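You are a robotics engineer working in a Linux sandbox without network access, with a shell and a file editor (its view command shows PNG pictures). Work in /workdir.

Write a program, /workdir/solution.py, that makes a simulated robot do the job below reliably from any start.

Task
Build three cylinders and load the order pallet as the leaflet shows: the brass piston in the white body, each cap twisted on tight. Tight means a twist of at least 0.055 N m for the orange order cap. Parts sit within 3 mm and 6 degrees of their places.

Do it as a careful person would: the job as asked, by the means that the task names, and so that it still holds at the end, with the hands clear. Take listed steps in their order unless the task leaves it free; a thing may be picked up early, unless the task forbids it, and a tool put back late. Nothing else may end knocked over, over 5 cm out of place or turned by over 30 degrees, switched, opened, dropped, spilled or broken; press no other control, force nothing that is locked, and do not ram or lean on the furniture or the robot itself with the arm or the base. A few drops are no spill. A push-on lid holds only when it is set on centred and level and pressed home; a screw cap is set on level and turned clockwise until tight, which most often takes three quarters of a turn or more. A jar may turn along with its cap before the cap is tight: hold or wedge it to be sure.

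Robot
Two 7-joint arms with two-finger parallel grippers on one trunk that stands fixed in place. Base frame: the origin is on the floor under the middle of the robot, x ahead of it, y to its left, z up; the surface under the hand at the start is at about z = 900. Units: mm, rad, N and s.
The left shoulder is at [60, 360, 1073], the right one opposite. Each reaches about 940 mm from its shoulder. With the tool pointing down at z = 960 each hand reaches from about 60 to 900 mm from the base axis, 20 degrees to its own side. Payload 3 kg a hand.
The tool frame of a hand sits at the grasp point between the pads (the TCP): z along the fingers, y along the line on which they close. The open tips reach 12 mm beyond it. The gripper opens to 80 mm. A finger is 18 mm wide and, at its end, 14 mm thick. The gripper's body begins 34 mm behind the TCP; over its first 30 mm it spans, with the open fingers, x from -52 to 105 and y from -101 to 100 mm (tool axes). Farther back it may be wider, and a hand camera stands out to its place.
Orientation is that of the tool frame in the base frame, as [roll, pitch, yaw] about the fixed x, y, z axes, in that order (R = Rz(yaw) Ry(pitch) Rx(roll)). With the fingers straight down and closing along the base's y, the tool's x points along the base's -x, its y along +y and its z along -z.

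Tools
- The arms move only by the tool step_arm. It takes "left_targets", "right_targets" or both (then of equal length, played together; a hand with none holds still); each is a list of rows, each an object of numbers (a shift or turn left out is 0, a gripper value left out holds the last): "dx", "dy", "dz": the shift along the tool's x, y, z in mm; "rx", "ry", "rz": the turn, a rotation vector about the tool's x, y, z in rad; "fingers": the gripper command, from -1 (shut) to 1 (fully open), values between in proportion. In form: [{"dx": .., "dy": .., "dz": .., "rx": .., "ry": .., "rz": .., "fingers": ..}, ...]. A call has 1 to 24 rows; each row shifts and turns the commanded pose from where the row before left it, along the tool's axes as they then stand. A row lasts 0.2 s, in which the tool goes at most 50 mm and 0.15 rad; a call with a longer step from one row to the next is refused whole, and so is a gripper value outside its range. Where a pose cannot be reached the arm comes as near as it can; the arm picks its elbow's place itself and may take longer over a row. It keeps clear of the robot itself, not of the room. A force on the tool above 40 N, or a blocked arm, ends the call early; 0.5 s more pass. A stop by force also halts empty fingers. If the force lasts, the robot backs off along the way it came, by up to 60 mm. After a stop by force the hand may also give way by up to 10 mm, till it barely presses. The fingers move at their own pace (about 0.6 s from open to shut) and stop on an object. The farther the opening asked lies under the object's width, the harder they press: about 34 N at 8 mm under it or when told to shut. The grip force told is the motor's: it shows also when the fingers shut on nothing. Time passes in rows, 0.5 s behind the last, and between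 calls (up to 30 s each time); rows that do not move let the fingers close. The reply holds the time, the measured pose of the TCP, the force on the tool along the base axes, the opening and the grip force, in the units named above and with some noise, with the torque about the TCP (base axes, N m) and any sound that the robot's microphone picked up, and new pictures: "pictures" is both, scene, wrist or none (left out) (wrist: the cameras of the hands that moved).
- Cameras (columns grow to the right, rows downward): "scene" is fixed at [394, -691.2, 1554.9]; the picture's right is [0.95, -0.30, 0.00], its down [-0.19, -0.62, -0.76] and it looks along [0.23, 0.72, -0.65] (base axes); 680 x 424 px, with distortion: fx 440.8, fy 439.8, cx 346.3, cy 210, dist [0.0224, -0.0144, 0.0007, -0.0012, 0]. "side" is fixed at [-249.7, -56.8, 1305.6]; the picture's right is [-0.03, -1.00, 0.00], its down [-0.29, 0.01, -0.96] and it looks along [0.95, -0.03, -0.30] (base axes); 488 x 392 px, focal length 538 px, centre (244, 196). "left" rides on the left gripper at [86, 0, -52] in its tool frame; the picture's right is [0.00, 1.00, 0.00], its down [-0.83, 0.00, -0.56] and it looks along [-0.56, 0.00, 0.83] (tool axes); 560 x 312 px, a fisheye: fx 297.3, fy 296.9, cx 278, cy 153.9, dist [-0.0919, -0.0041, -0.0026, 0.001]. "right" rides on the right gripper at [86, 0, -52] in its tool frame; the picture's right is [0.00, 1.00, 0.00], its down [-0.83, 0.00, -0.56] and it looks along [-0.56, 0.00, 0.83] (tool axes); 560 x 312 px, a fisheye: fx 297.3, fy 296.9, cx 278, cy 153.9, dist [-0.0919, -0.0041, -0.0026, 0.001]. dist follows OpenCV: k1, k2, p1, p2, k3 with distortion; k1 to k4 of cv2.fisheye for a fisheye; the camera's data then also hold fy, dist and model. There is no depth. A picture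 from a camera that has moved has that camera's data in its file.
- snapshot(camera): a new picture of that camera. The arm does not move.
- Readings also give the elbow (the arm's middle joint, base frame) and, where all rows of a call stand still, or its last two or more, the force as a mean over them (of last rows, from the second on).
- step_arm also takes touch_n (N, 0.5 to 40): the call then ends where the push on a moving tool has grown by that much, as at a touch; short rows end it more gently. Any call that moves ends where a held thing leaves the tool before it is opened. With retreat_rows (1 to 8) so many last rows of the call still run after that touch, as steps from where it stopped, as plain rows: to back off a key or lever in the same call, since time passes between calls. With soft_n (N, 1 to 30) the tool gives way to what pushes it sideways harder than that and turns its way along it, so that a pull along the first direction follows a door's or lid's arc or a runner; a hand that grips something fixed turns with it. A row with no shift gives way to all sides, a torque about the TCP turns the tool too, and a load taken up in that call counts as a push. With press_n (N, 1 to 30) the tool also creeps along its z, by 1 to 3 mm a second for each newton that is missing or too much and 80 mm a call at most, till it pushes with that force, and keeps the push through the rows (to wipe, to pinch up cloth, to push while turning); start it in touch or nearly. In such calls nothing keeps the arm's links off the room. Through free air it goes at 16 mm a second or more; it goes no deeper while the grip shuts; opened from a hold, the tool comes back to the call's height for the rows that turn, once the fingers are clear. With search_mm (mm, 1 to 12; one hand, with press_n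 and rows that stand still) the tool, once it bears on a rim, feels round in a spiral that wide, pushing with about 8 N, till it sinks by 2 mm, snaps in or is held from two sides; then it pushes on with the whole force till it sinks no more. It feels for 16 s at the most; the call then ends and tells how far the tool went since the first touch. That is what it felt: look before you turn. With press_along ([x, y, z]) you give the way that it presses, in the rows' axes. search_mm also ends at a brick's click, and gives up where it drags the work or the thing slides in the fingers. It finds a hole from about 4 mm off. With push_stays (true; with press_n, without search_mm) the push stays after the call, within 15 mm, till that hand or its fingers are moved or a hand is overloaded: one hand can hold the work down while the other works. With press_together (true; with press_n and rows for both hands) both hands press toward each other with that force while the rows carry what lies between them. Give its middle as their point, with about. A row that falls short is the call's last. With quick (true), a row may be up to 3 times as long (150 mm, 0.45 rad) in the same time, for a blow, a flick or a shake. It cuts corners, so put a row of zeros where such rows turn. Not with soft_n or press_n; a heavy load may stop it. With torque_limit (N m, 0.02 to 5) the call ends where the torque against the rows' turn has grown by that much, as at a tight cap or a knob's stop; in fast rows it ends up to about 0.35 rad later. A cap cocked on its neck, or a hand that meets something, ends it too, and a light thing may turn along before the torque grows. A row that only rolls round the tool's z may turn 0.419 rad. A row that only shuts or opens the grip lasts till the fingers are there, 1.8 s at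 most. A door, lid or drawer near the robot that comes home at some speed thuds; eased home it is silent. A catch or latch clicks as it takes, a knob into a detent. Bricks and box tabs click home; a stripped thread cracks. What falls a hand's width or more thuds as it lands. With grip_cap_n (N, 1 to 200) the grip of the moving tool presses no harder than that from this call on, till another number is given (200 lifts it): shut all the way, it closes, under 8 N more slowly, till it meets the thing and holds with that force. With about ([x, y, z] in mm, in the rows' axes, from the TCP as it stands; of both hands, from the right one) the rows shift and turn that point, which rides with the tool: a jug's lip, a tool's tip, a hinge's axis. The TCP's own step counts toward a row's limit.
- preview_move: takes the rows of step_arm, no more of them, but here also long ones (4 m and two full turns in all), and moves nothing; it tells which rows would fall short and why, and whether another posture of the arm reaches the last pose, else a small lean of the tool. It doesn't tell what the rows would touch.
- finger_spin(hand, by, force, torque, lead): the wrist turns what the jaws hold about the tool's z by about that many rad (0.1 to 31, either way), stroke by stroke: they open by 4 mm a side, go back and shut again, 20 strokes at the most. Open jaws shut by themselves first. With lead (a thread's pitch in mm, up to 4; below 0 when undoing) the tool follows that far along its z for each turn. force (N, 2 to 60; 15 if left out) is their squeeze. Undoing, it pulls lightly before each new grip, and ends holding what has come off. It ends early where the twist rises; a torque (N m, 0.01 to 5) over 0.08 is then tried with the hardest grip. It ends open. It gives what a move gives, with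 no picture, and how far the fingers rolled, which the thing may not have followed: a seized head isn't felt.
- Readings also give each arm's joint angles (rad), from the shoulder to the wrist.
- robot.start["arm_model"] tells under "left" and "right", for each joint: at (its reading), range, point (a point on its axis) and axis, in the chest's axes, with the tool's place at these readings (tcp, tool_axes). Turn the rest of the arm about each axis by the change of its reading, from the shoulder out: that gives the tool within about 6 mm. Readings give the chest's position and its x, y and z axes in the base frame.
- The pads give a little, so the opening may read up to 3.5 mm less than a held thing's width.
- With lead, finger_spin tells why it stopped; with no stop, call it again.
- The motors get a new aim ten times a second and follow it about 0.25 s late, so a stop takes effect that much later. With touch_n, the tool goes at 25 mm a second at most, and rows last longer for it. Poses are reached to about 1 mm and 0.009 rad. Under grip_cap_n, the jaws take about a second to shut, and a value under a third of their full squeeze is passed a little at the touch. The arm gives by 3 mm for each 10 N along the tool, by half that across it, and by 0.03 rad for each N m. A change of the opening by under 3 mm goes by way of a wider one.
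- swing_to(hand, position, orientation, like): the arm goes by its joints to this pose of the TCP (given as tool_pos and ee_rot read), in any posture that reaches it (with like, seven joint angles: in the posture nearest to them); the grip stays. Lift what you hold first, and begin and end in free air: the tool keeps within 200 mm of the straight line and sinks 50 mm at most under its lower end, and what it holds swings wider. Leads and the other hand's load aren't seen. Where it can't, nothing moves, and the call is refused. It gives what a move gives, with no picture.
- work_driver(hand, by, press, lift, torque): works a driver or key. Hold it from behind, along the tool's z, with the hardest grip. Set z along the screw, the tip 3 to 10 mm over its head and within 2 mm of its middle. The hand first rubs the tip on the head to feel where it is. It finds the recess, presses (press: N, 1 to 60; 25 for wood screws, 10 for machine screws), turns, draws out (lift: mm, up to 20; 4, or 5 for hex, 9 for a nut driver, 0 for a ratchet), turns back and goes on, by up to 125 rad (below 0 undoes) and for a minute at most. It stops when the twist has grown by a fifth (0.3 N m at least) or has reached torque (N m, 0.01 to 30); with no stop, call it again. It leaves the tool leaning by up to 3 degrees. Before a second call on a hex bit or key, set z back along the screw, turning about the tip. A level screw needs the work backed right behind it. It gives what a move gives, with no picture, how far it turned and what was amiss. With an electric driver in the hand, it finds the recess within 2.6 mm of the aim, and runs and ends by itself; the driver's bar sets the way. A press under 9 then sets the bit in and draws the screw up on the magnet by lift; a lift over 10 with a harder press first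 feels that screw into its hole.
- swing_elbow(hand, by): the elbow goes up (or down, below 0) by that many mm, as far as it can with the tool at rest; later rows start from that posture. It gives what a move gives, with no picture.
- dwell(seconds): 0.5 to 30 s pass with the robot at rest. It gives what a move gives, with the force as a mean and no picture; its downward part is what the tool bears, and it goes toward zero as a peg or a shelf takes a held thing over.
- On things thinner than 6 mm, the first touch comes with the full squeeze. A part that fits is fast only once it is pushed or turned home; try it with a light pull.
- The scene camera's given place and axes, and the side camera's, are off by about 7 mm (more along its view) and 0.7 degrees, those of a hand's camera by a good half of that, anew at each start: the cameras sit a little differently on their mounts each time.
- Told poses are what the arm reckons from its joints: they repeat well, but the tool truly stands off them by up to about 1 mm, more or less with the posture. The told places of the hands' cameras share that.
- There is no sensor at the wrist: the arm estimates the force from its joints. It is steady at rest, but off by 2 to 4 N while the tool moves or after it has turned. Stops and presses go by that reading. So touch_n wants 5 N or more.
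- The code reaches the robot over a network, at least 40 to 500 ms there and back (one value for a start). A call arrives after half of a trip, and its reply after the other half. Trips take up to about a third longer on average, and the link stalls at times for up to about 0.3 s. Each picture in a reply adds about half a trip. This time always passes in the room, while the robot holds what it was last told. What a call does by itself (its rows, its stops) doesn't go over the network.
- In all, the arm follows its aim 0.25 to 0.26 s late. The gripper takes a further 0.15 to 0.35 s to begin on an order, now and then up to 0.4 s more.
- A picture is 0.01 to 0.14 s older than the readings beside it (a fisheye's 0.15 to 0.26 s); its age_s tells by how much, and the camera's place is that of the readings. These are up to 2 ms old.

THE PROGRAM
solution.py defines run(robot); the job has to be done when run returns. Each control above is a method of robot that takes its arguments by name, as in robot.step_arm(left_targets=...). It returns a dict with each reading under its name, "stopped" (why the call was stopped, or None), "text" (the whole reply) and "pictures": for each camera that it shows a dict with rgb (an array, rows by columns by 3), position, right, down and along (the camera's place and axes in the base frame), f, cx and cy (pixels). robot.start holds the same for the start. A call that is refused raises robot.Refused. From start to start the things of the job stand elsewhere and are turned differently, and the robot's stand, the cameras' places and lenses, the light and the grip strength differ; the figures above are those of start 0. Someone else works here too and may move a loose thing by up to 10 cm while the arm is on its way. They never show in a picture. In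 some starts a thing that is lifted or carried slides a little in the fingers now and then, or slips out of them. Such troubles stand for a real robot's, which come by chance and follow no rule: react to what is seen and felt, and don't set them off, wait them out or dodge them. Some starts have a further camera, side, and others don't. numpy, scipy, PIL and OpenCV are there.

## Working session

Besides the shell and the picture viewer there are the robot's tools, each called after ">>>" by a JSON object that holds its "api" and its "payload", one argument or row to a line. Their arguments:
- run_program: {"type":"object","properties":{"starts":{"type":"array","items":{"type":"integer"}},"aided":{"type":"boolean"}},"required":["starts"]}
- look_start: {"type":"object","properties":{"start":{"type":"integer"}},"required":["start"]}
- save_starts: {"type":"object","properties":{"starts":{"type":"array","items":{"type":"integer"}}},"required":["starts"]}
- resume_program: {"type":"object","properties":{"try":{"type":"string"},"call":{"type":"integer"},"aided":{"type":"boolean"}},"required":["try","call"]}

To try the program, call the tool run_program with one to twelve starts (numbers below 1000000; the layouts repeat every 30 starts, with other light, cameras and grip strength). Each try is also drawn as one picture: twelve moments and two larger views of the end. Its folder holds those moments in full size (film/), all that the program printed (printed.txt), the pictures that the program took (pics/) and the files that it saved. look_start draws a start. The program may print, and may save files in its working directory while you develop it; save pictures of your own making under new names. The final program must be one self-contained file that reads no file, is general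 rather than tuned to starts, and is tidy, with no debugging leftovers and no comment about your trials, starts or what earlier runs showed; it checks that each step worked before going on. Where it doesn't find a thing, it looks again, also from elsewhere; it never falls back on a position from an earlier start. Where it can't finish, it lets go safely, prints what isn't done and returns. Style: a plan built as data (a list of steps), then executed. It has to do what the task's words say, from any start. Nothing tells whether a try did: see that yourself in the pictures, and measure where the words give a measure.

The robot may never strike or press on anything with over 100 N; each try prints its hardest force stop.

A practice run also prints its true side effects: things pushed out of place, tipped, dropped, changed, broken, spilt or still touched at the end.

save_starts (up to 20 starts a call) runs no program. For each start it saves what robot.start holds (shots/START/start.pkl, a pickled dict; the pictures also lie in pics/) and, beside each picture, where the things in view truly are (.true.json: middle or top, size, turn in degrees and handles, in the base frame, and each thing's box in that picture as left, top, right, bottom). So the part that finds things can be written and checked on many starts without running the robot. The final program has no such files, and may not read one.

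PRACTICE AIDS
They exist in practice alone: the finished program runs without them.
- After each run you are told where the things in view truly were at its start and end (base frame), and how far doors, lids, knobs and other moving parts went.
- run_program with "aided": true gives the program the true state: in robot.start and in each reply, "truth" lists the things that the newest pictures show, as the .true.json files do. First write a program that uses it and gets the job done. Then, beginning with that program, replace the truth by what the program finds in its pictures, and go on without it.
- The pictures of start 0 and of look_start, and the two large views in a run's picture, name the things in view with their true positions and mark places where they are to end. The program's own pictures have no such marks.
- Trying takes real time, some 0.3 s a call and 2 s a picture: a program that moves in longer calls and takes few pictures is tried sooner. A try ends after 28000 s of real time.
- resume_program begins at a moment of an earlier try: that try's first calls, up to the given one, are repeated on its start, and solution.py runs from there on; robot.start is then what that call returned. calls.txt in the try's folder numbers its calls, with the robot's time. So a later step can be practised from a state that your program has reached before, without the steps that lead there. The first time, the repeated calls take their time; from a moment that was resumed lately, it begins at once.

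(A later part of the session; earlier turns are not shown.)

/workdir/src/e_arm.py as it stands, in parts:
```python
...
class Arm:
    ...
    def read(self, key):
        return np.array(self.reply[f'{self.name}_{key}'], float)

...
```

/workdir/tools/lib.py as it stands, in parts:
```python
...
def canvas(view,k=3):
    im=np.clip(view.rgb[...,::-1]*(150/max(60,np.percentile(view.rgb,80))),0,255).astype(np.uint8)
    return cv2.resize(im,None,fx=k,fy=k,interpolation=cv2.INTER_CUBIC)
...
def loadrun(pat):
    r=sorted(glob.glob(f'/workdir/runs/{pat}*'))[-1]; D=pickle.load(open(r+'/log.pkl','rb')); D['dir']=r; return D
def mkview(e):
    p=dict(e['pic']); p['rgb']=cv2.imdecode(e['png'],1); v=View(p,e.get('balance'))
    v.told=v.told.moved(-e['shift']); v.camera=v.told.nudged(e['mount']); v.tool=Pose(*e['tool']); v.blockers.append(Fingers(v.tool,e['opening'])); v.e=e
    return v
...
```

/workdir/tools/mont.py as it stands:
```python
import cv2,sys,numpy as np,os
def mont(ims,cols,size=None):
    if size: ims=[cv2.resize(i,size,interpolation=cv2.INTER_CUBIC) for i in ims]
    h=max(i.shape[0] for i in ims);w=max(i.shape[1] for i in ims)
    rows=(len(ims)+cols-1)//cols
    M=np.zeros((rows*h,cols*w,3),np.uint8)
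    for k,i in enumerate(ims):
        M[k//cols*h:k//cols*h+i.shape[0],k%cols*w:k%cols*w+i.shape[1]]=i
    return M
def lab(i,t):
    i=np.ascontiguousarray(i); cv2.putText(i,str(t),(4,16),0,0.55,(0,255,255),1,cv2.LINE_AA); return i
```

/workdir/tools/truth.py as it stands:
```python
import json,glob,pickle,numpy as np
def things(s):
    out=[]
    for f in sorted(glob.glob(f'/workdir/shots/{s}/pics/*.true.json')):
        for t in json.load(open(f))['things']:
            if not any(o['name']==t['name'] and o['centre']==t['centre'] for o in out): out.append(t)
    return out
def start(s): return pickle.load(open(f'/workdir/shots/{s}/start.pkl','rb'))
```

```bash
cd /workdir; cat src/h_job.py src/z_dev.py exp/full.py; cat tools/lib.py; cat tools/log.sh tools/ed.py
```

```text
# ---------------------------------------------------------------- the job

@dataclass(frozen=True)
class Step:
    action: str
    part: str
    pocket: str = ''

    def __str__(self):
        return f'{self.action} the {self.part}' + (f' ({self.pocket} pocket)' if self.pocket else '')


CYLINDERS = {'blue': 'red piston', 'white': 'brass piston', 'green': 'red piston'}
PLAN = [
    Step('find', 'pallet'),
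    Step('calibrate', 'cameras'),
    Step('survey', 'table'),
    *(Step('load', f'{colour} body', colour) for colour in CYLINDERS),
    *(Step('load', piston, colour) for colour, piston in CYLINDERS.items()),
    *(Step('load', 'spring', colour) for colour in CYLINDERS),
    *(Step(action, 'cap', colour) for colour in CYLINDERS for action in ('load', 'tighten')),
    Step('load', 'data carrier', 'carrier'),
]
NEEDED = Counter(step.part for step in PLAN if step.action == 'load')
ATTEMPTS = 8


class Job:
    """Carries out the plan.  Each action tells whether its step is done, or raises a Setback."""

    def __init__(self, robot):
        self.cell = Hands(robot)

    def find(self, step, attempt):
        self.cell.find_pallet()
        return True

    def calibrate(self, step, attempt):
        self.cell.set_up()
        return True

    def survey(self, step, attempt):
        self.cell.survey(NEEDED)
        return True

    def load(self, step, attempt):
        cell = self.cell
        if attempt and cell.missing(NEEDED)[step.part] and cell.confirm(step.part, step.pocket):
            return True
        parts = [part for part in cell.loose if part.name == step.part]
        direct = cheapest([NO_GRASP, *(cell.direct_grasp(part, step.pocket) for part in parts)])
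        relay = cheapest([NO_GRASP, *(cell.relay_grasp(part) for part in parts if direct.cost > 6)])
        if relay.cost + 2 < direct.cost:
            cell.pick(relay)
            cell.put_down(step.pocket)
            return False
        if direct is NO_GRASP:
            cell.survey(NEEDED)
            raise Setback(f'no {step.part} is in sight and in reach')
        cell.pick(direct)
        if not cell.confirm(step.part, step.pocket, cell.place(step.pocket)):
            raise Setback(f'the {step.part} is not in its place')
        return True

    def tighten(self, step, attempt):
        return self.cell.tighten(step.pocket, min(25, LOCKING_PRESS + attempt))

    def free_hand(self):
        """Sets down what the hand holds, or else just opens it, and lifts it clear."""
        cell, arm = self.cell, self.cell.active
        if cell.holds():
            cell.put_down()
        elif arm is not None:
            cell.held = None
            arm.grip(arm.opening + 10)
            arm.go(arm.tool.at_height(max(arm.tool.p[2], cell.table + CARRY_HEIGHT)))

    def recover(self, setback):
        """Gets the hand empty and clear, and finds again what was lost."""
        cell = self.cell
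        near = cell.active.tool.p if cell.active else None
        if isinstance(setback, Gone):
            near = setback.part.pose.p
            cell.loose.remove(setback.part)
        self.free_hand()
        if cell.fixtures:
            cell.recheck_pallet()
            if cell.missing(NEEDED):
                cell.seek(NEEDED, near)

    def persist(self, step):
        """Tries a step until it has worked; tells whether it did."""
        setback = None
        for attempt in range(ATTEMPTS):
            try:
                if setback is not None:
                    self.recover(setback)
                setback = None
                if getattr(self, step.action)(step, attempt):
                    return True
            except Setback as trouble:
                setback = trouble
                print(f'setback, {step}: {setback}')
        return False

    def carry_out(self):
        """Goes through the plan; a step is left out if one that it builds on has failed."""
        undone = []
        for step in PLAN:
            if any(other.pocket in ('', step.pocket) for other in undone) or not self.persist(step):
                undone.append(step)
        for arm in self.cell.arms:
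            self.cell.park(arm)
        print('not done: ' + '; '.join(map(str, undone)) if undone else 'done')


def run(robot):
    Job(robot).carry_out()

# ---- development only
import pickle, time, sys
np.set_printoptions(precision=2, suppress=True, linewidth=170)
class Logged:
    def __init__(s, robot):
        s.r = robot; s.start = robot.start; s.Refused = robot.Refused; s.log = []; s.last = robot.start
        for h in ('left','right'):
            if h not in s.start['pictures']: s.start['pictures'][h]=robot.snapshot(camera=h)['pictures'][h]
    def __getattr__(s, name):
        def call(**k):
            r = getattr(s.r, name)(**k)
            if 'clock' in r and 'left_tool_pos' in r: s.last = r
            e = {a: b for a, b in r.items() if a != 'pictures'}
            e['pictures'] = {c: {a: b for a, b in p.items() if a != 'rgb'} for c, p in (r.get('pictures') or {}).items()}
            s.log.append((name, k, e))
            if r.get('stopped') and 'changed by as much' not in r['stopped'] and 'torque grew' not in r['stopped']: print('   #%d stopped: %s' % (len(s.log), r['stopped'][:110]))
            return r
        return call
VIEWS = []
_view = Arm.view
def _logged_view(self, picture):
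    v = _view(self, picture)
    f = sys._getframe(2); names = []
    while f and len(names) < 3: names.append(f.f_code.co_name); f = f.f_back
    v.index = len(VIEWS)
    VIEWS.append(dict(png=cv2.imencode('.png', picture['rgb'])[1], pic={a: b for a, b in picture.items() if a != 'rgb'}, arm=self.name, mount=self.mount.copy(), shift=self.shift.copy(),
                      tool=(self.tool.p, self.tool.R), opening=self.opening, tag=names, call=len(self.robot.log), balance=self.balance, truth=self.robot.last.get('truth')))
    return v
Arm.view = _logged_view
def dump(robot, **extra):
    pickle.dump(dict(log=robot.log, views=VIEWS, **extra), open('log.pkl', 'wb'))
    print('\n' * 3000)
def _truth(robot):
    T=robot.last.get('truth') or []; return (T['things'] if isinstance(T,dict) else T)
def _near(robot,p,r=25):
    return ' | '.join('%s %s y%d t%d z%s'%(t['name'].split()[0],[int(v) for v in t['centre'][:2]],t['yaw'],t['tilt'],[int(v) for v in t['foot_top_z']]) for t in _truth(robot) if t['size'][0]<45 and gap(t['centre'],p)<r)
def trace(cls,name,after=None,before=None):
    f=getattr(cls,name)
    def g(s,*a,**k):
        R=s.robot
        if before: print('#%d t%.0f %s>'%(len(R.log),R.last['clock'],name),before(s,*a,**k))
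        try: r=f(s,*a,**k)
        except Setback as e:
            print('#%d   %s raised %s'%(len(R.log),name,str(e)[:80])); raise
        if after: print('#%d   %s:'%(len(R.log),name),after(s,r,*a,**k))
        return r
    setattr(cls,name,g)
STATE=[]
def _snap(s,tag,v,**k):
    P=lambda t:(t.name,t.pose.p,t.pose.R)
    STATE.append(dict(tag=tag,v=v,pallet=P(s.pallet),stacks={a:[P(t) for t in b] for a,b in s.stacks.items()},loose=[P(t) for t in s.loose],held=s.held and P(s.held),easel=P(s.easel),fixtures=[(t.shape is PARTS_TRAY,t.shape is BODY_TRAY,t.pose.p,t.pose.R) for t in s.fixtures],table=s.table,**k)); return ''
def _tl(s,t): return 'h%d p%.2f'%(math.degrees(wrap(t.heading-s.site.heading)),-t.R[2,0])
def _held(s): return 'held %s ax %s sh%.2f'%(s.held.pose.p,s.held.pose.axis[:2]*57.3,s.held.score)
def _pl(s,L): return [(p.name,round(float(p.score),2),*map(int,s.site.local(p.middle)[:2]))+(('L%d'%math.degrees(p.pose.lean),) if p.fallen else ()) for p in L]
trace(Cell,'set_up',lambda s,r:[(a.name,a.mount[:3],np.degrees(a.mount[3:]),a.shift) for a in s.workers]+[s.pallet.pose.p])
trace(Cell,'survey',lambda s,r,n:str(_pl(s,s.loose))+' missing %s'%dict(s.missing(n))+_snap(s,'survey',len(VIEWS)))
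trace(Cell,'seek',lambda s,r,*a:str(_pl(s,s.loose[-1:]))+_snap(s,'seek',len(VIEWS)))
trace(Hands,'pick',lambda s,r,g:'w%.1f '%g.arm.opening+_held(s),lambda s,g:'%s %s at %s cost %.1f %s open %.0f'%(g.arm.name,g.part.name,s.site.local(g.part.pose.p),g.cost,_tl(s,g.part.pose@g.grip),g.opening))
trace(Hands,'measure',lambda s,r,p,v,rad:'v%d %s %s lean %.0f %s  T %s'%(v[-1].index,r,p.pose.p,math.degrees(p.pose.lean),getattr(p,'fits',''),_near(s.robot,p.pose.p))+_snap(s,'measure',v[-1].index,part=(p.name,p.pose.p,p.pose.R)))
trace(Hands,'measure_held',lambda s,r,v:'v%d '%v.index+_held(s)+' free %s w%.1f'%(s.held.free.p,s.active.opening))
trace(Hands,'measure_mouth',lambda s,r,k,v,*b:'v%d pallet %s %.2f sh%.2f dz%.1f'%(v.index,s.pallet.pose.p,math.degrees(s.pallet.pose.heading),s.pallet.score,s.pallet.free)+(' body %s sh%.2f'%(s.pallet.pose.local(s.stacks[k][0].pose.p)[:2]-POCKETS[k],s.stacks[k][0].score) if s.stacks[k] else '')+' '+_tl(s,v.tool)+_snap(s,'mouth',v.index,pocket=k))
trace(Hands,'place',lambda s,r,k:'v%d T %s'%(r.index,_near(s.robot,s.mouth(k))))
trace(Hands,'evidence',lambda s,r,p,k,v:'v%d %s %.2f'%(v.index,p.name,r)+_snap(s,'evidence',v.index,pocket=k,name=p.name))
trace(Hands,'put_down',lambda s,r,*a:'%s'%_pl(s,s.loose[-1:]))
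trace(Hands,'grip_cap',lambda s,r,k:'%s stroke %.1f raised %.1f w%.1f %s z %.1f'%(r[0].name,r[1],r[2],r[0].opening,_tl(s,r[0].tool),r[0].tool.p[2]))
trace(Hands,'tighten',lambda s,r,k,p:'%s T %s'%(r,_near(s.robot,s.mouth(k))))
trace(Arm,'feel_down',lambda s,r,g,*a,**k:'short %.1f err %s F %s'%(r,(s.tool.R.T@(s.tool([0,0,24])-g([0,0,24])))[:2],s.read('contact_force')))
trace(Arm,'twist',lambda s,r,a,p,t:'%.2f/%.2f %s press %d z %.1f F %s'%(r[0],a,r[1],p,s.tool.p[2],s.read('contact_force')))
_rows=Arm.rows
def rows(s,r,**k):
    x=_rows(s,r,**k)
    if 'search_mm' in k: print('#%d   SEARCH'%len(s.robot.log),[l[:70] for l in s.reply['text'].split('\n') if not l.startswith(('left','right','chest','clock'))])
    if k.get('press_n')==1: print('#%d   eased z %.1f F %s'%(len(s.robot.log),s.tool.p[2],s.read('contact_force')))
    return x
Arm.rows=rows
def run(robot):
    import traceback
    robot=Logged(robot); job=Job(robot)
    try: job.carry_out()
    except Exception: print(traceback.format_exc())
    print('END t',robot.last['clock'],len(robot.log))
    c=job.cell
    dump(robot,site=c.site and (c.site.p,c.site.R),state=STATE)
import sys,glob,os,time,pickle,json; sys.path.insert(0,'/workdir/tools')
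from truth import things,start
from mont import mont,lab
exec(''.join(open(f).read() for f in sorted(glob.glob('/workdir/src/[a-y]*.py'))))
np.set_printoptions(precision=2,suppress=True,linewidth=170)
def loadpic(f):
    f=f[:-4] if f.endswith('.png') else f
    d=json.load(open(f+'.json')); d['rgb']=cv2.imread(f+'.png')[...,::-1].copy(); return d
def canvas(view,k=3):
    im=np.clip(view.rgb[...,::-1]*(150/max(60,np.percentile(view.rgb,80))),0,255).astype(np.uint8)
    return cv2.resize(im,None,fx=k,fy=k,interpolation=cv2.INTER_CUBIC)
def draw(im,view,shape,pose,k=3,col=(255,0,255),blockers=()):
    for tone,P,T in visible_edges(shape,pose,view,blockers)[0]:
        for q in view.project(pose(P)): cv2.circle(im,tuple(int(round(v)) for v in (q+.5)*k-.5),1,col,-1)
def crop(im,view,p,r,k=3):
    q=((view.project(np.asarray(p))+.5)*k).astype(int); return cv2.getRectSubPix(im,(2*r,2*r),tuple(map(float,q)))[::-1,::-1].copy()
def truepallet(s):
    s%=30
    p=[t for t in things(s) if t['name']=='order pallet']
    p=p[0] if p else {'centre':{13:(653,-136),15:(583,-136)}[s],'yaw':135}
    return flat(*p['centre'][:2],940.7,math.radians(p['yaw']+180))
def loadrun(pat):
    r=sorted(glob.glob(f'/workdir/runs/{pat}*'))[-1]; D=pickle.load(open(r+'/log.pkl','rb')); D['dir']=r; return D
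def mkview(e):
    p=dict(e['pic']); p['rgb']=cv2.imdecode(e['png'],1); v=View(p,e.get('balance'))
    v.told=v.told.moved(-e['shift']); v.camera=v.told.nudged(e['mount']); v.tool=Pose(*e['tool']); v.blockers.append(Fingers(v.tool,e['opening'])); v.e=e
    return v
def calls(D,a,b,h=None):
    for i,(n,k,r) in enumerate(D['log'][a-1:b],a):
        hh=h or ('left' if 'left_targets' in k else 'right')
        if hh+'_tool_pos' not in r: print(i,n); continue
        print(i,n[:5],hh[0],len(k.get(hh+'_targets',[])),{x:y for x,y in k.items() if 'targets' not in x and y!='none'},'t%.1f'%r['clock'],r[hh+'_tool_pos'],r[hh+'_contact_force'],r[hh+'_ft_torque'][2],r[hh+'_gripper_width'],r[hh+'_grip_force'],(r['stopped'] or '')[:18])
NAMES={'blue':'blue body','white':'white body','green':'green body','data':'data carrier','brass':'brass piston','red':'red piston','black':'spring','orange':'cap'}
def tl(x): return (x['things'] if isinstance(x,dict) else x) or []
def mkcell(D):
    c=Cell.__new__(Cell); c.site=Pose(*D['site']); c.table=c.site.p[2]; c.pallet=Thing(PALLET,c.site.raised(PALLET_HEIGHT)); c.easel=Thing(EASEL,c.site@flat(130,35,0)); c.trays=[];c.fixtures=[];c.loose=[];c.loaded=[]; return c
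class FakeRobot:
    def __init__(s,n): s.start=start(n%30)
def simcell(s):
    """A Hands with the true layout of start s."""
    c=Hands(FakeRobot(s)); c.workers=c.arms; P=truepallet(s).at_height(941); c.set_pallet(P); c.site=P.at_height(900)
    T=things(s%30); g=lambda n:([t for t in T if t['name']==n]+[None])[0]
    def frame(n,u,v):
        t=g(n); 
        if not t: return c.site@flat(u,v,0)
        h=math.radians(t['yaw']+90); h=P.heading+wrap(2*(h-P.heading))/2
        return flat(*t['centre'][:2],900,h)
    c.easel=Thing(EASEL,frame('order leaflet',236,40)@flat(-96.5,0,0))
    c.trays=[Thing(PARTS_TRAY,frame('order parts tray',10,-206)),Thing(BODY_TRAY,frame('order body tray',10,168))]
    c.fixtures=c.trays+[Thing(KEY_SET,frame('hex key set',117,54))]
    for t in T:
        if t['size'][0]<45:
            n=NAMES[t['name'].split()[0]]; sh=KINDS[n].shape
            pose=flat(*t['centre'][:2],t['foot_top_z'][0])
            if t['tilt']>45: pose=resting(sh,pose.p,spokes(12)[1])
            c.loose.append(Thing(sh,pose,n))
    if gap(c.arms[1].reach.shoulder,P.p)>800: c.workers=c.arms[:1]
    return c
def statecell(D,st):
    c=Hands.__new__(Hands); T=lambda t:Thing(KINDS[t[0]].shape,Pose(t[1],t[2]),t[0])
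    c.site=Pose(*D['site']); c.table=st['table']; c.pallet=Thing(PALLET,Pose(*st['pallet'][1:])); c.easel=Thing(EASEL,Pose(*st['easel'][1:]))
    c.fixtures=[Thing(PARTS_TRAY if a else BODY_TRAY if b else KEY_SET,Pose(p,R)) for a,b,p,R in st['fixtures']]; c.trays=[t for t in c.fixtures if t.shape is not KEY_SET]
    c.loose=[T(t) for t in st['loose']]; c.stacks={k:[T(t) for t in v] for k,v in st['stacks'].items()}; c.held=st['held'] and T(st['held']); return c
def stateat(D,v,tag=None):
    L=[s for s in D['state'] if s['v']<=v and (tag is None or s['tag']==tag)]; return L[-1]
#!/bin/bash
# log.sh RUN [from to]  -> printed lines with call numbers in range
grep -v '^$' /workdir/runs/$1/printed.txt | awk -v a=${2:-0} -v b=${3:-99999} '{ if (match($0,/#[0-9]+/)) n=substr($0,RSTART+1,RLENGTH-1)+0; if (n>=a && n<=b) print }' | cut -c1-${W:-170}
def sub(f,a,b,n=1):
    f='/workdir/src/'+f
    s=open(f).read(); assert s.count(a)>=1,(f,a); open(f,'w').write(s.replace(a,b) if n==0 else s.replace(a,b,n))
def between(f,a,b,new):
    f='/workdir/src/'+f
    s=open(f).read(); i=s.index(a); j=s.index(b,i) if b else len(s); open(f,'w').write(s[:i]+new+s[j:])
```

View /workdir/start0/pics/000_scene.png

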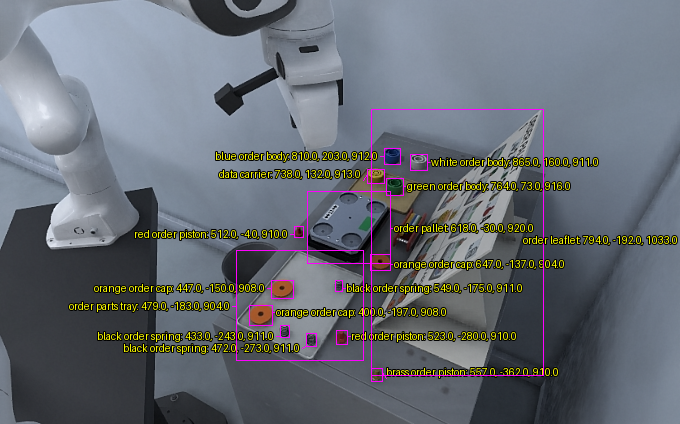

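```bash
cd /workdir; cat exp/tw3.py; ls runs | tail -8; grep -v '^$' runs/021*/printed.txt | cut -c1-200 | head -90
```

```text
def run(robot):
    robot=Logged(robot); arm=Arm(robot,'left')
    def rel():
        T=robot.last['truth']; T=T['things'] if isinstance(T,dict) else T
        return [(t['name'].split()[0],t['yaw']) for t in T if (t['size'][0]<45 and gap(t['centre'],arm.tool.p)<9 and t['name'].split()[0] in('blue','orange'))]
    def pull(n,step,**k):
        arm.rows([{'rz':step}]*n,**k); a=[arm.read('ft_torque')[2]]; F=arm.read('contact_force')
        for s in (0.5,1.0,2):
            arm.reply=robot.dwell(seconds=s); a.append(arm.read('ft_torque')[2])
        print(k,n,step,np.array(a),'twist %.2f'%(a[0]-a[2]),F,arm.read('contact_force')[2],'z',arm.tool.p[2],rel())
    z0=arm.tool.p[2]
    def back(a):
        arm.rows([{}]*5,press_n=1); print('eased',arm.read('contact_force'),arm.tool.p)
        arm.rows([{'fingers':0.3}]); print('opened',arm.tool.p)
        arm.rows([{'rz':-a/8}]*8); arm.rows([{'fingers':-1}])
    P=dict(press_n=28,push_stays=True)
    arm.rows([{}]*5,**P)
    for i in range(12): pull(3,0.05,**P)
    back(1.8); arm.rows([{}]*5,**P)
    for i in range(6): pull(2,0.14,**P)
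    back(1.68); P=dict(press_n=28)
    for i in range(6): pull(5,0.05,**P)
    back(1.5); P=dict(press_n=12,push_stays=True); arm.rows([{}]*5,**P)
    for i in range(6): pull(3,0.05,**P)
    arm.rows([{}]*5,press_n=1); arm.rows([{'fingers':0.3}]); arm.rows([{'dz':-20}]); arm.rows([{'rz':-0.15}]*6)
    for i in range(8): pull(3,0.05)
    dump(robot)
018_start2
018_start26
018_start27
018_start7
018_start8
019_start2
020_start16
021_start16
{'press_n': 28, 'push_stays': True} 3 0.05 [0.14 0.08 0.05 0.04] twist 0.09 [-6.   0.3 25.8] 26.3 z 971.3 [('blue', 45.0), ('orange', -118.0)]
{'press_n': 28, 'push_stays': True} 3 0.05 [0.15 0.1  0.1  0.1 ] twist 0.05 [-2.9 -0.8 27.9] 27.9 z 971.1 [('blue', 43.0), ('orange', -127.0)]
{'press_n': 28, 'push_stays': True} 3 0.05 [0.24 0.15 0.15 0.14] twist 0.09 [-1.7  2.3 26. ] 26.8 z 971.0 [('blue', 41.0), ('orange', -136.0)]
{'press_n': 28, 'push_stays': True} 3 0.05 [0.32 0.25 0.26 0.25] twist 0.06 [-4.1  0.2 28.1] 28.1 z 971.0 [('blue', 36.0), ('orange', -144.0)]
{'press_n': 28, 'push_stays': True} 3 0.05 [0.35 0.23 0.23 0.21] twist 0.12 [-3.8 -0.3 29.4] 29.5 z 971.2 [('blue', 33.0), ('orange', -153.0)]
{'press_n': 28, 'push_stays': True} 3 0.05 [0.3  0.21 0.21 0.21] twist 0.09 [ 0.2 -2.1 27.2] 26.9 z 971.2 [('blue', 28.0), ('orange', -161.0)]
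{'press_n': 28, 'push_stays': True} 3 0.05 [0.37 0.26 0.24 0.23] twist 0.13 [-2.9  0.  28.4] 28.7 z 971.2 [('blue', 23.0), ('orange', -170.0)]
{'press_n': 28, 'push_stays': True} 3 0.05 [0.44 0.35 0.35 0.36] twist 0.09 [-0.4 -1.7 29.7] 29.7 z 971.2 [('blue', 15.0), ('orange', -178.0)]
{'press_n': 28, 'push_stays': True} 3 0.05 [0.55 0.41 0.39 0.39] twist 0.16 [-2.  -1.5 30.5] 29.8 z 971.2 [('blue', 6.0), ('orange', 173.0)]
{'press_n': 28, 'push_stays': True} 3 0.05 [0.57 0.43 0.42 0.42] twist 0.15 [ 0.2 -1.6 29.9] 29.0 z 971.2 [('blue', -3.0), ('orange', 164.0)]
{'press_n': 28, 'push_stays': True} 3 0.05 [0.59 0.46 0.47 0.46] twist 0.12 [-1.8 -0.4 30.6] 27.5 z 971.2 [('blue', -11.0), ('orange', 156.0)]
{'press_n': 28, 'push_stays': True} 3 0.05 [0.6  0.51 0.5  0.51] twist 0.10 [ 1.4 -1.2 27.4] 26.9 z 971.2 [('blue', -20.0), ('orange', 147.0)]
eased [3.6 0.2 1.4] [375.7 310.3 971.9]
opened [375.6 310.3 971.8]
{'press_n': 28, 'push_stays': True} 2 0.14 [0.27 0.15 0.16 0.14] twist 0.11 [-3.9  3.1 28.8] 27.8 z 971.3 [('blue', -32.0), ('orange', 135.0)]
{'press_n': 28, 'push_stays': True} 2 0.14 [0.3  0.15 0.15 0.14] twist 0.15 [-4.2  3.  27.2] 28.7 z 971.2 [('blue', -47.0), ('orange', 120.0)]
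{'press_n': 28, 'push_stays': True} 2 0.14 [0.35 0.25 0.24 0.23] twist 0.11 [-5.3  3.6 27.2] 27.8 z 971.2 [('blue', -63.0), ('orange', 104.0)]
{'press_n': 28, 'push_stays': True} 2 0.14 [0.52 0.39 0.38 0.35] twist 0.14 [-2.   2.6 27.6] 27.2 z 971.2 [('blue', -79.0), ('orange', 88.0)]
{'press_n': 28, 'push_stays': True} 2 0.14 [0.5  0.44 0.41 0.4 ] twist 0.09 [ 0.   3.9 27.4] 27.9 z 971.2 [('blue', -95.0), ('orange', 72.0)]
{'press_n': 28, 'push_stays': True} 2 0.14 [0.68 0.55 0.55 0.54] twist 0.13 [ 0.7  3.1 27.7] 27.8 z 971.1 [('blue', -111.0), ('orange', 56.0)]
eased [3.5 0.8 1.9] [375.4 310.  971.4]
opened [375.1 310.1 972.7]
{'press_n': 28} 5 0.05 [0.14 0.09 0.07 0.06] twist 0.07 [-3.   3.9 28.2] 27.3 z 971.2 [('blue', -121.0), ('orange', 47.0)]
{'press_n': 28} 5 0.05 [0.3  0.22 0.21 0.17] twist 0.09 [-2.9  3.5 27.5] 27.3 z 971.2 [('blue', -135.0), ('orange', 33.0)]
{'press_n': 28} 5 0.05 [0.33 0.26 0.27 0.24] twist 0.06 [-0.7  2.9 27.2] 28.4 z 971.2 [('blue', -148.0), ('orange', 19.0)]
{'press_n': 28} 5 0.05 [0.46 0.34 0.33 0.32] twist 0.13 [-1.4  5.1 29.7] 30.1 z 971.0 [('blue', -163.0), ('orange', 5.0)]
{'press_n': 28} 5 0.05 [0.51 0.45 0.45 0.44] twist 0.06 [-0.8  4.1 28.9] 29.5 z 971.0 [('blue', -176.0), ('orange', -9.0)]
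{'press_n': 28} 5 0.05 [0.54 0.43 0.44 0.42] twist 0.10 [ 0.8  3.8 25.1] 25.2 z 971.2 [('blue', 169.0), ('orange', -24.0)]
eased [4.5 0.3 2.5] [375.4 310.1 971.7]
opened [375.3 310.  971.7]
{'press_n': 12, 'push_stays': True} 3 0.05 [0.15 0.11 0.11 0.12] twist 0.04 [-1.   0.1 13.8] 11.3 z 971.5 [('blue', 160.0), ('orange', -33.0)]
{'press_n': 12, 'push_stays': True} 3 0.05 [0.08 0.08 0.08 0.09] twist 0.00 [ 0.3  0.  12.1] 11.6 z 971.5 [('blue', 152.0), ('orange', -41.0)]
{'press_n': 12, 'push_stays': True} 3 0.05 [0.09 0.11 0.12 0.11] twist -0.03 [ 0.3  2.1 12.7] 11.7 z 971.2 [('blue', 143.0), ('orange', -50.0)]
{'press_n': 12, 'push_stays': True} 3 0.05 [0.21 0.18 0.17 0.18] twist 0.04 [ 0.1  2.4 12.6] 12.7 z 971.2 [('blue', 135.0), ('orange', -58.0)]
{'press_n': 12, 'push_stays': True} 3 0.05 [0.21 0.21 0.2  0.19] twist 0.01 [ 0.6  0.2 10.9] 11.0 z 971.2 [('blue', 126.0), ('orange', -67.0)]
{'press_n': 12, 'push_stays': True} 3 0.05 [0.26 0.21 0.19 0.18] twist 0.07 [ 2.7 -1.4 11.9] 12.4 z 971.2 [('blue', 117.0), ('orange', -76.0)]
{} 3 0.05 [0.09 0.1  0.1  0.09] twist -0.01 [ 0.7  0.7 -0.1] 0.5 z 991.1 [('blue', 117.0), ('orange', -76.0)]
{} 3 0.05 [0.08 0.09 0.09 0.08] twist -0.01 [0.  1.8 1. ] 0.4 z 991.1 [('blue', 117.0), ('orange', -76.0)]
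{} 3 0.05 [0.24 0.25 0.26 0.26] twist -0.02 [0.8 0.8 1.3] 0.2 z 991.4 [('blue', 117.0), ('orange', -76.0)]
{} 3 0.05 [0.23 0.2  0.2  0.19] twist 0.03 [2.2 0.  0.9] 0.4 z 991.8 [('blue', 117.0), ('orange', -76.0)]
{} 3 0.05 [0.23 0.22 0.22 0.23] twist 0.01 [1.4 1.4 1. ] 0.5 z 991.6 [('blue', 117.0), ('orange', -76.0)]
{} 3 0.05 [0.28 0.27 0.27 0.26] twist 0.01 [1.5 1.4 1.9] 1.9 z 991.7 [('blue', 117.0), ('orange', -76.0)]
{} 3 0.05 [0.34 0.32 0.31 0.32] twist 0.03 [1.9 0.8 1.4] 2.0 z 991.8 [('blue', 117.0), ('orange', -76.0)]
{} 3 0.05 [0.45 0.44 0.45 0.42] twist 0.00 [1.7 0.2 2.1] 3.1 z 991.4 [('blue', 117.0), ('orange', -76.0)]
```

```bash
cd /workdir; cat tools/hov.py; tools/log.sh 018_start19 | grep -n -i -E "spring|seek|survey|setback" | cut -c1-260 | head -60
```

```text
# hov.py RUN v1 v2 ... : overlay of the state on logged views
exec(open('/workdir/tools/lib.py').read())
ims=[]; k=int(os.environ.get('K',4)); R=int(os.environ.get('R',250))
for a in sys.argv[1:]:
    if 'start' in a: D=loadrun(a); continue
    i=int(a); v=mkview(D['views'][i]); st=stateat(D,i); c=statecell(D,st); im=canvas(v,k); B=[]; at=v.tool([0,0,25])
    if st['v']==i and st['tag']=='measure':
        n,p,Rm=st['part']; draw(im,v,KINDS[n].shape,Pose(p,Rm),k,(0,255,255)); at=p
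    elif c.held and st['v']==i:
        H=Thing(c.held.shape,v.tool@c.held.pose); B=[H]; draw(im,v,H.shape,H.pose,k,(0,255,255))
    draw(im,v,PALLET,c.pallet.pose,k,(0,255,0),B+c.loaded)
    if st.get('pocket') and c.stacks[st['pocket']]: b=c.stacks[st['pocket']][0]; draw(im,v,b.shape,b.pose,k,(255,0,255),B+[c.pallet])
    for t in c.fixtures: draw(im,v,t.shape,t.pose,k,(255,255,0),B+[c.pallet])
    ims.append(lab(crop(im,v,at,R,k),i) if R else lab(im,i))
cv2.imwrite('/tmp/a.png',mont(ims,int(os.environ.get('N',3))))
6:#36   survey: [('red piston', 0.95, -89, -262), ('red piston', 0.92, 191, -269), ('cap', 0.9, -36, -206, 'L180'), ('spring', 0.89, 10, -223), ('cap', 0.88, -35, -140, 'L1
102:#106 t238 pick> right spring at [  10.35 -223.65    3.9 ] cost 0.1 h4 p-0.00 open 28
121:#120   evidence: v61 spring 1.00
122:#120 t272 pick> right spring at [ 112.71 -236.      0.  ] cost 0.2 h4 p-0.00 open 28
136:#131   evidence: v66 spring 1.00
137:#131 t299 pick> right spring at [107.13 -30.16   0.  ] cost 4.4 h4 p-0.00 open 20
141:#137   pick raised the spring is not where it was seen
142:setback, load the spring (green pocket): the spring is not where it was seen
143:#141   seek: [('spring', 0.85, -9, -325)]
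144:#141 t325 pick> left spring at [ -10.   -325.29    0.  ] cost 1.0 h-95 p-0.00 open 28
146:#144   pick raised the spring is not where it was seen
147:setback, load the spring (green pocket): the spring is not where it was seen
148:#148   seek: [('spring', 0.83, -41, -65)]
149:#148 t345 pick> left spring at [-41.22 -65.67  59.5 ] cost 0.2 h4 p-0.00 open 28
153:#154   pick raised the spring is not where it was seen
154:setback, load the spring (green pocket): the spring is not where it was seen
155:#158   seek: [('spring', 0.97, -39, -59)]
156:#158 t360 pick> left spring at [-39.67 -59.04  59.5 ] cost 0.2 h4 p-0.00 open 28
160:#164   pick raised the spring is not where it was seen
161:setback, load the spring (green pocket): the spring is not where it was seen
162:#168   seek: [('spring', 0.91, -39, -59)]
163:#168 t375 pick> left spring at [-39.64 -59.12  59.5 ] cost 0.2 h4 p-0.00 open 28
167:#174   pick raised the spring is not where it was seen
168:setback, load the spring (green pocket): the spring is not where it was seen
169:#178   seek: [('spring', 0.88, -39, -68)]
170:#178 t390 pick> left spring at [-39.3  -68.53  59.5 ] cost 0.2 h4 p-0.00 open 28
174:#184   pick raised the spring is not where it was seen
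175:setback, load the spring (green pocket): the spring is not where it was seen
176:#188   seek: [('spring', 0.86, -41, -60)]
177:#188 t405 pick> left spring at [-41.23 -60.01  59.5 ] cost 0.2 h4 p-0.00 open 28
181:#194   pick raised the spring is not where it was seen
182:setback, load the spring (green pocket): the spring is not where it was seen
183:#198   seek: [('spring', 0.85, 21, -57, 'L89')]
184:#198 t419 pick> right spring at [ 20.53 -64.85  63.75] cost 7.4 h84 p0.30 open 28
187:#201   pick raised the spring is not where it was seen
188:setback, load the spring (green pocket): the spring is not where it was seen
196:setback, load the cap (blue pocket): the cap has slipped out
197:#212   seek: [('cap', 0.96, -33, -269)]
203:setback, load the cap (blue pocket): the cap is not where it was seen
204:#220   seek: [('cap', 0.96, -32, -270)]
208:setback, load the cap (blue pocket): the cap has to be gripped in another way
214:setback, load the cap (blue pocket): the cap is not where it was seen
215:#232   seek: [('cap', 0.96, -32, -267)]
298:not done: load the spring (green pocket); load the cap (green pocket); tighten the cap (green pocket)
```

```bash
cd /workdir; tools/log.sh 018_start19 131 160; python3 - <<'E'
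exec(open('/workdir/tools/lib.py').read())
D=loadrun('018_start19')
for i,e in enumerate(D['views']):
    if 130<=e['call']<=170: print(i,e['call'],e['arm'],e['tag'])
ims=[]
for i in range(67,75):
    v=mkview(D['views'][i]); ims.append(lab(canvas(v,1.4),i))
cv2.imwrite('/tmp/a.png',mont(ims,2))
E
```

```text
#131   place: v66 T white [530, -164] y-100 t0 z[934, 957] | brass [530, -164] y100 t0 z[937, 958] | black [530, -164] y101 t0 z[942, 956]
#131   measure_mouth: v66 pallet [ 547.05 -101.25  941.2 ] -44.92 sh0.97 dz0.1 body [0.42 0.17] sh0.93 h4 p-0.01
#131   evidence: v66 spring 1.00
#131 t299 pick> right spring at [107.13 -30.16   0.  ] cost 4.4 h4 p-0.00 open 20
#132   measure: v67 True [ 601.66 -197.65  900.2 ] lean 0 [1.0]  T black [602, -197] y-79 t0 z[900, 914]
#133   measure: v68 True [ 601.81 -197.8   900.2 ] lean 0 [0.51]  T 
#135   feel_down: short -0.4 err [ 0.2  -0.03] F [-0.8  0.6  1.6]
#137   pick raised the spring is not where it was seen
setback, load the spring (green pocket): the spring is not where it was seen
#141   seek: [('spring', 0.85, -9, -325)]
#141 t325 pick> left spring at [ -10.   -325.29    0.  ] cost 1.0 h-95 p-0.00 open 28
#144   measure: v71 False [ 310.13 -324.5   900.2 ] lean 0 [0.11]  T 
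#144   pick raised the spring is not where it was seen
setback, load the spring (green pocket): the spring is not where it was seen
#148   seek: [('spring', 0.83, -41, -65)]
#148 t345 pick> left spring at [-41.22 -65.67  59.5 ] cost 0.2 h4 p-0.00 open 28
#149   measure: v74 True [ 476.96 -114.49  959.7 ] lean 0 [0.46]  T red [484, -119] y-2 t0 z[937, 958] | black [485, -119] y-50 t0 z[942, 956] | blue [484, -118] y-147 t0
#150   measure: v75 True [ 476.65 -114.87  959.7 ] lean 0 [0.39]  T red [484, -119] y-2 t0 z[937, 958] | black [485, -119] y-50 t0 z[942, 956] | blue [484, -118] y-147 t0
#152   feel_down: short 0.5 err [-0.09  0.03] F [-2.  -0.6 -0.1]
#154   pick raised the spring is not where it was seen
setback, load the spring (green pocket): the spring is not where it was seen
#158   seek: [('spring', 0.97, -39, -59)]
#158 t360 pick> left spring at [-39.67 -59.04  59.5 ] cost 0.2 h4 p-0.00 open 28
#159   measure: v78 True [ 475.41 -114.96  959.7 ] lean 0 [0.64]  T red [484, -119] y-2 t0 z[937, 958] | black [485, -119] y-50 t0 z[942, 956] | blue [484, -118] y-147 t0
#160   measure: v79 True [ 475.65 -115.23  959.7 ] lean 0 [0.42]  T red [484, -119] y-2 t0 z[937, 958] | black [485, -119] y-50 t0 z[942, 956] | blue [484, -118] y-147 t0
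66 131 right ['let_go', 'place', 'g']
67 132 right ['pick', 'g', 'load']
68 133 right ['pick', 'g', 'load']
69 140 right ['look_at', 'recheck_pallet', 'recover']
70 141 right ['look_at', 'scan', 'seek']
71 144 left ['pick', 'g', 'load']
72 147 left ['look_at', 'recheck_pallet', 'recover']
73 148 left ['look_at', 'scan', 'seek']
74 149 left ['pick', 'g', 'load']
75 150 left ['pick', 'g', 'load']
76 157 left ['look_at', 'recheck_pallet', 'recover']
77 158 left ['look_at', 'scan', 'seek']
78 159 left ['pick', 'g', 'load']
79 160 left ['pick', 'g', 'load']
80 167 left ['look_at', 'recheck_pallet', 'recover']
81 168 left ['look_at', 'scan', 'seek']
82 169 left ['pick', 'g', 'load']
83 170 left ['pick', 'g', 'load']
```

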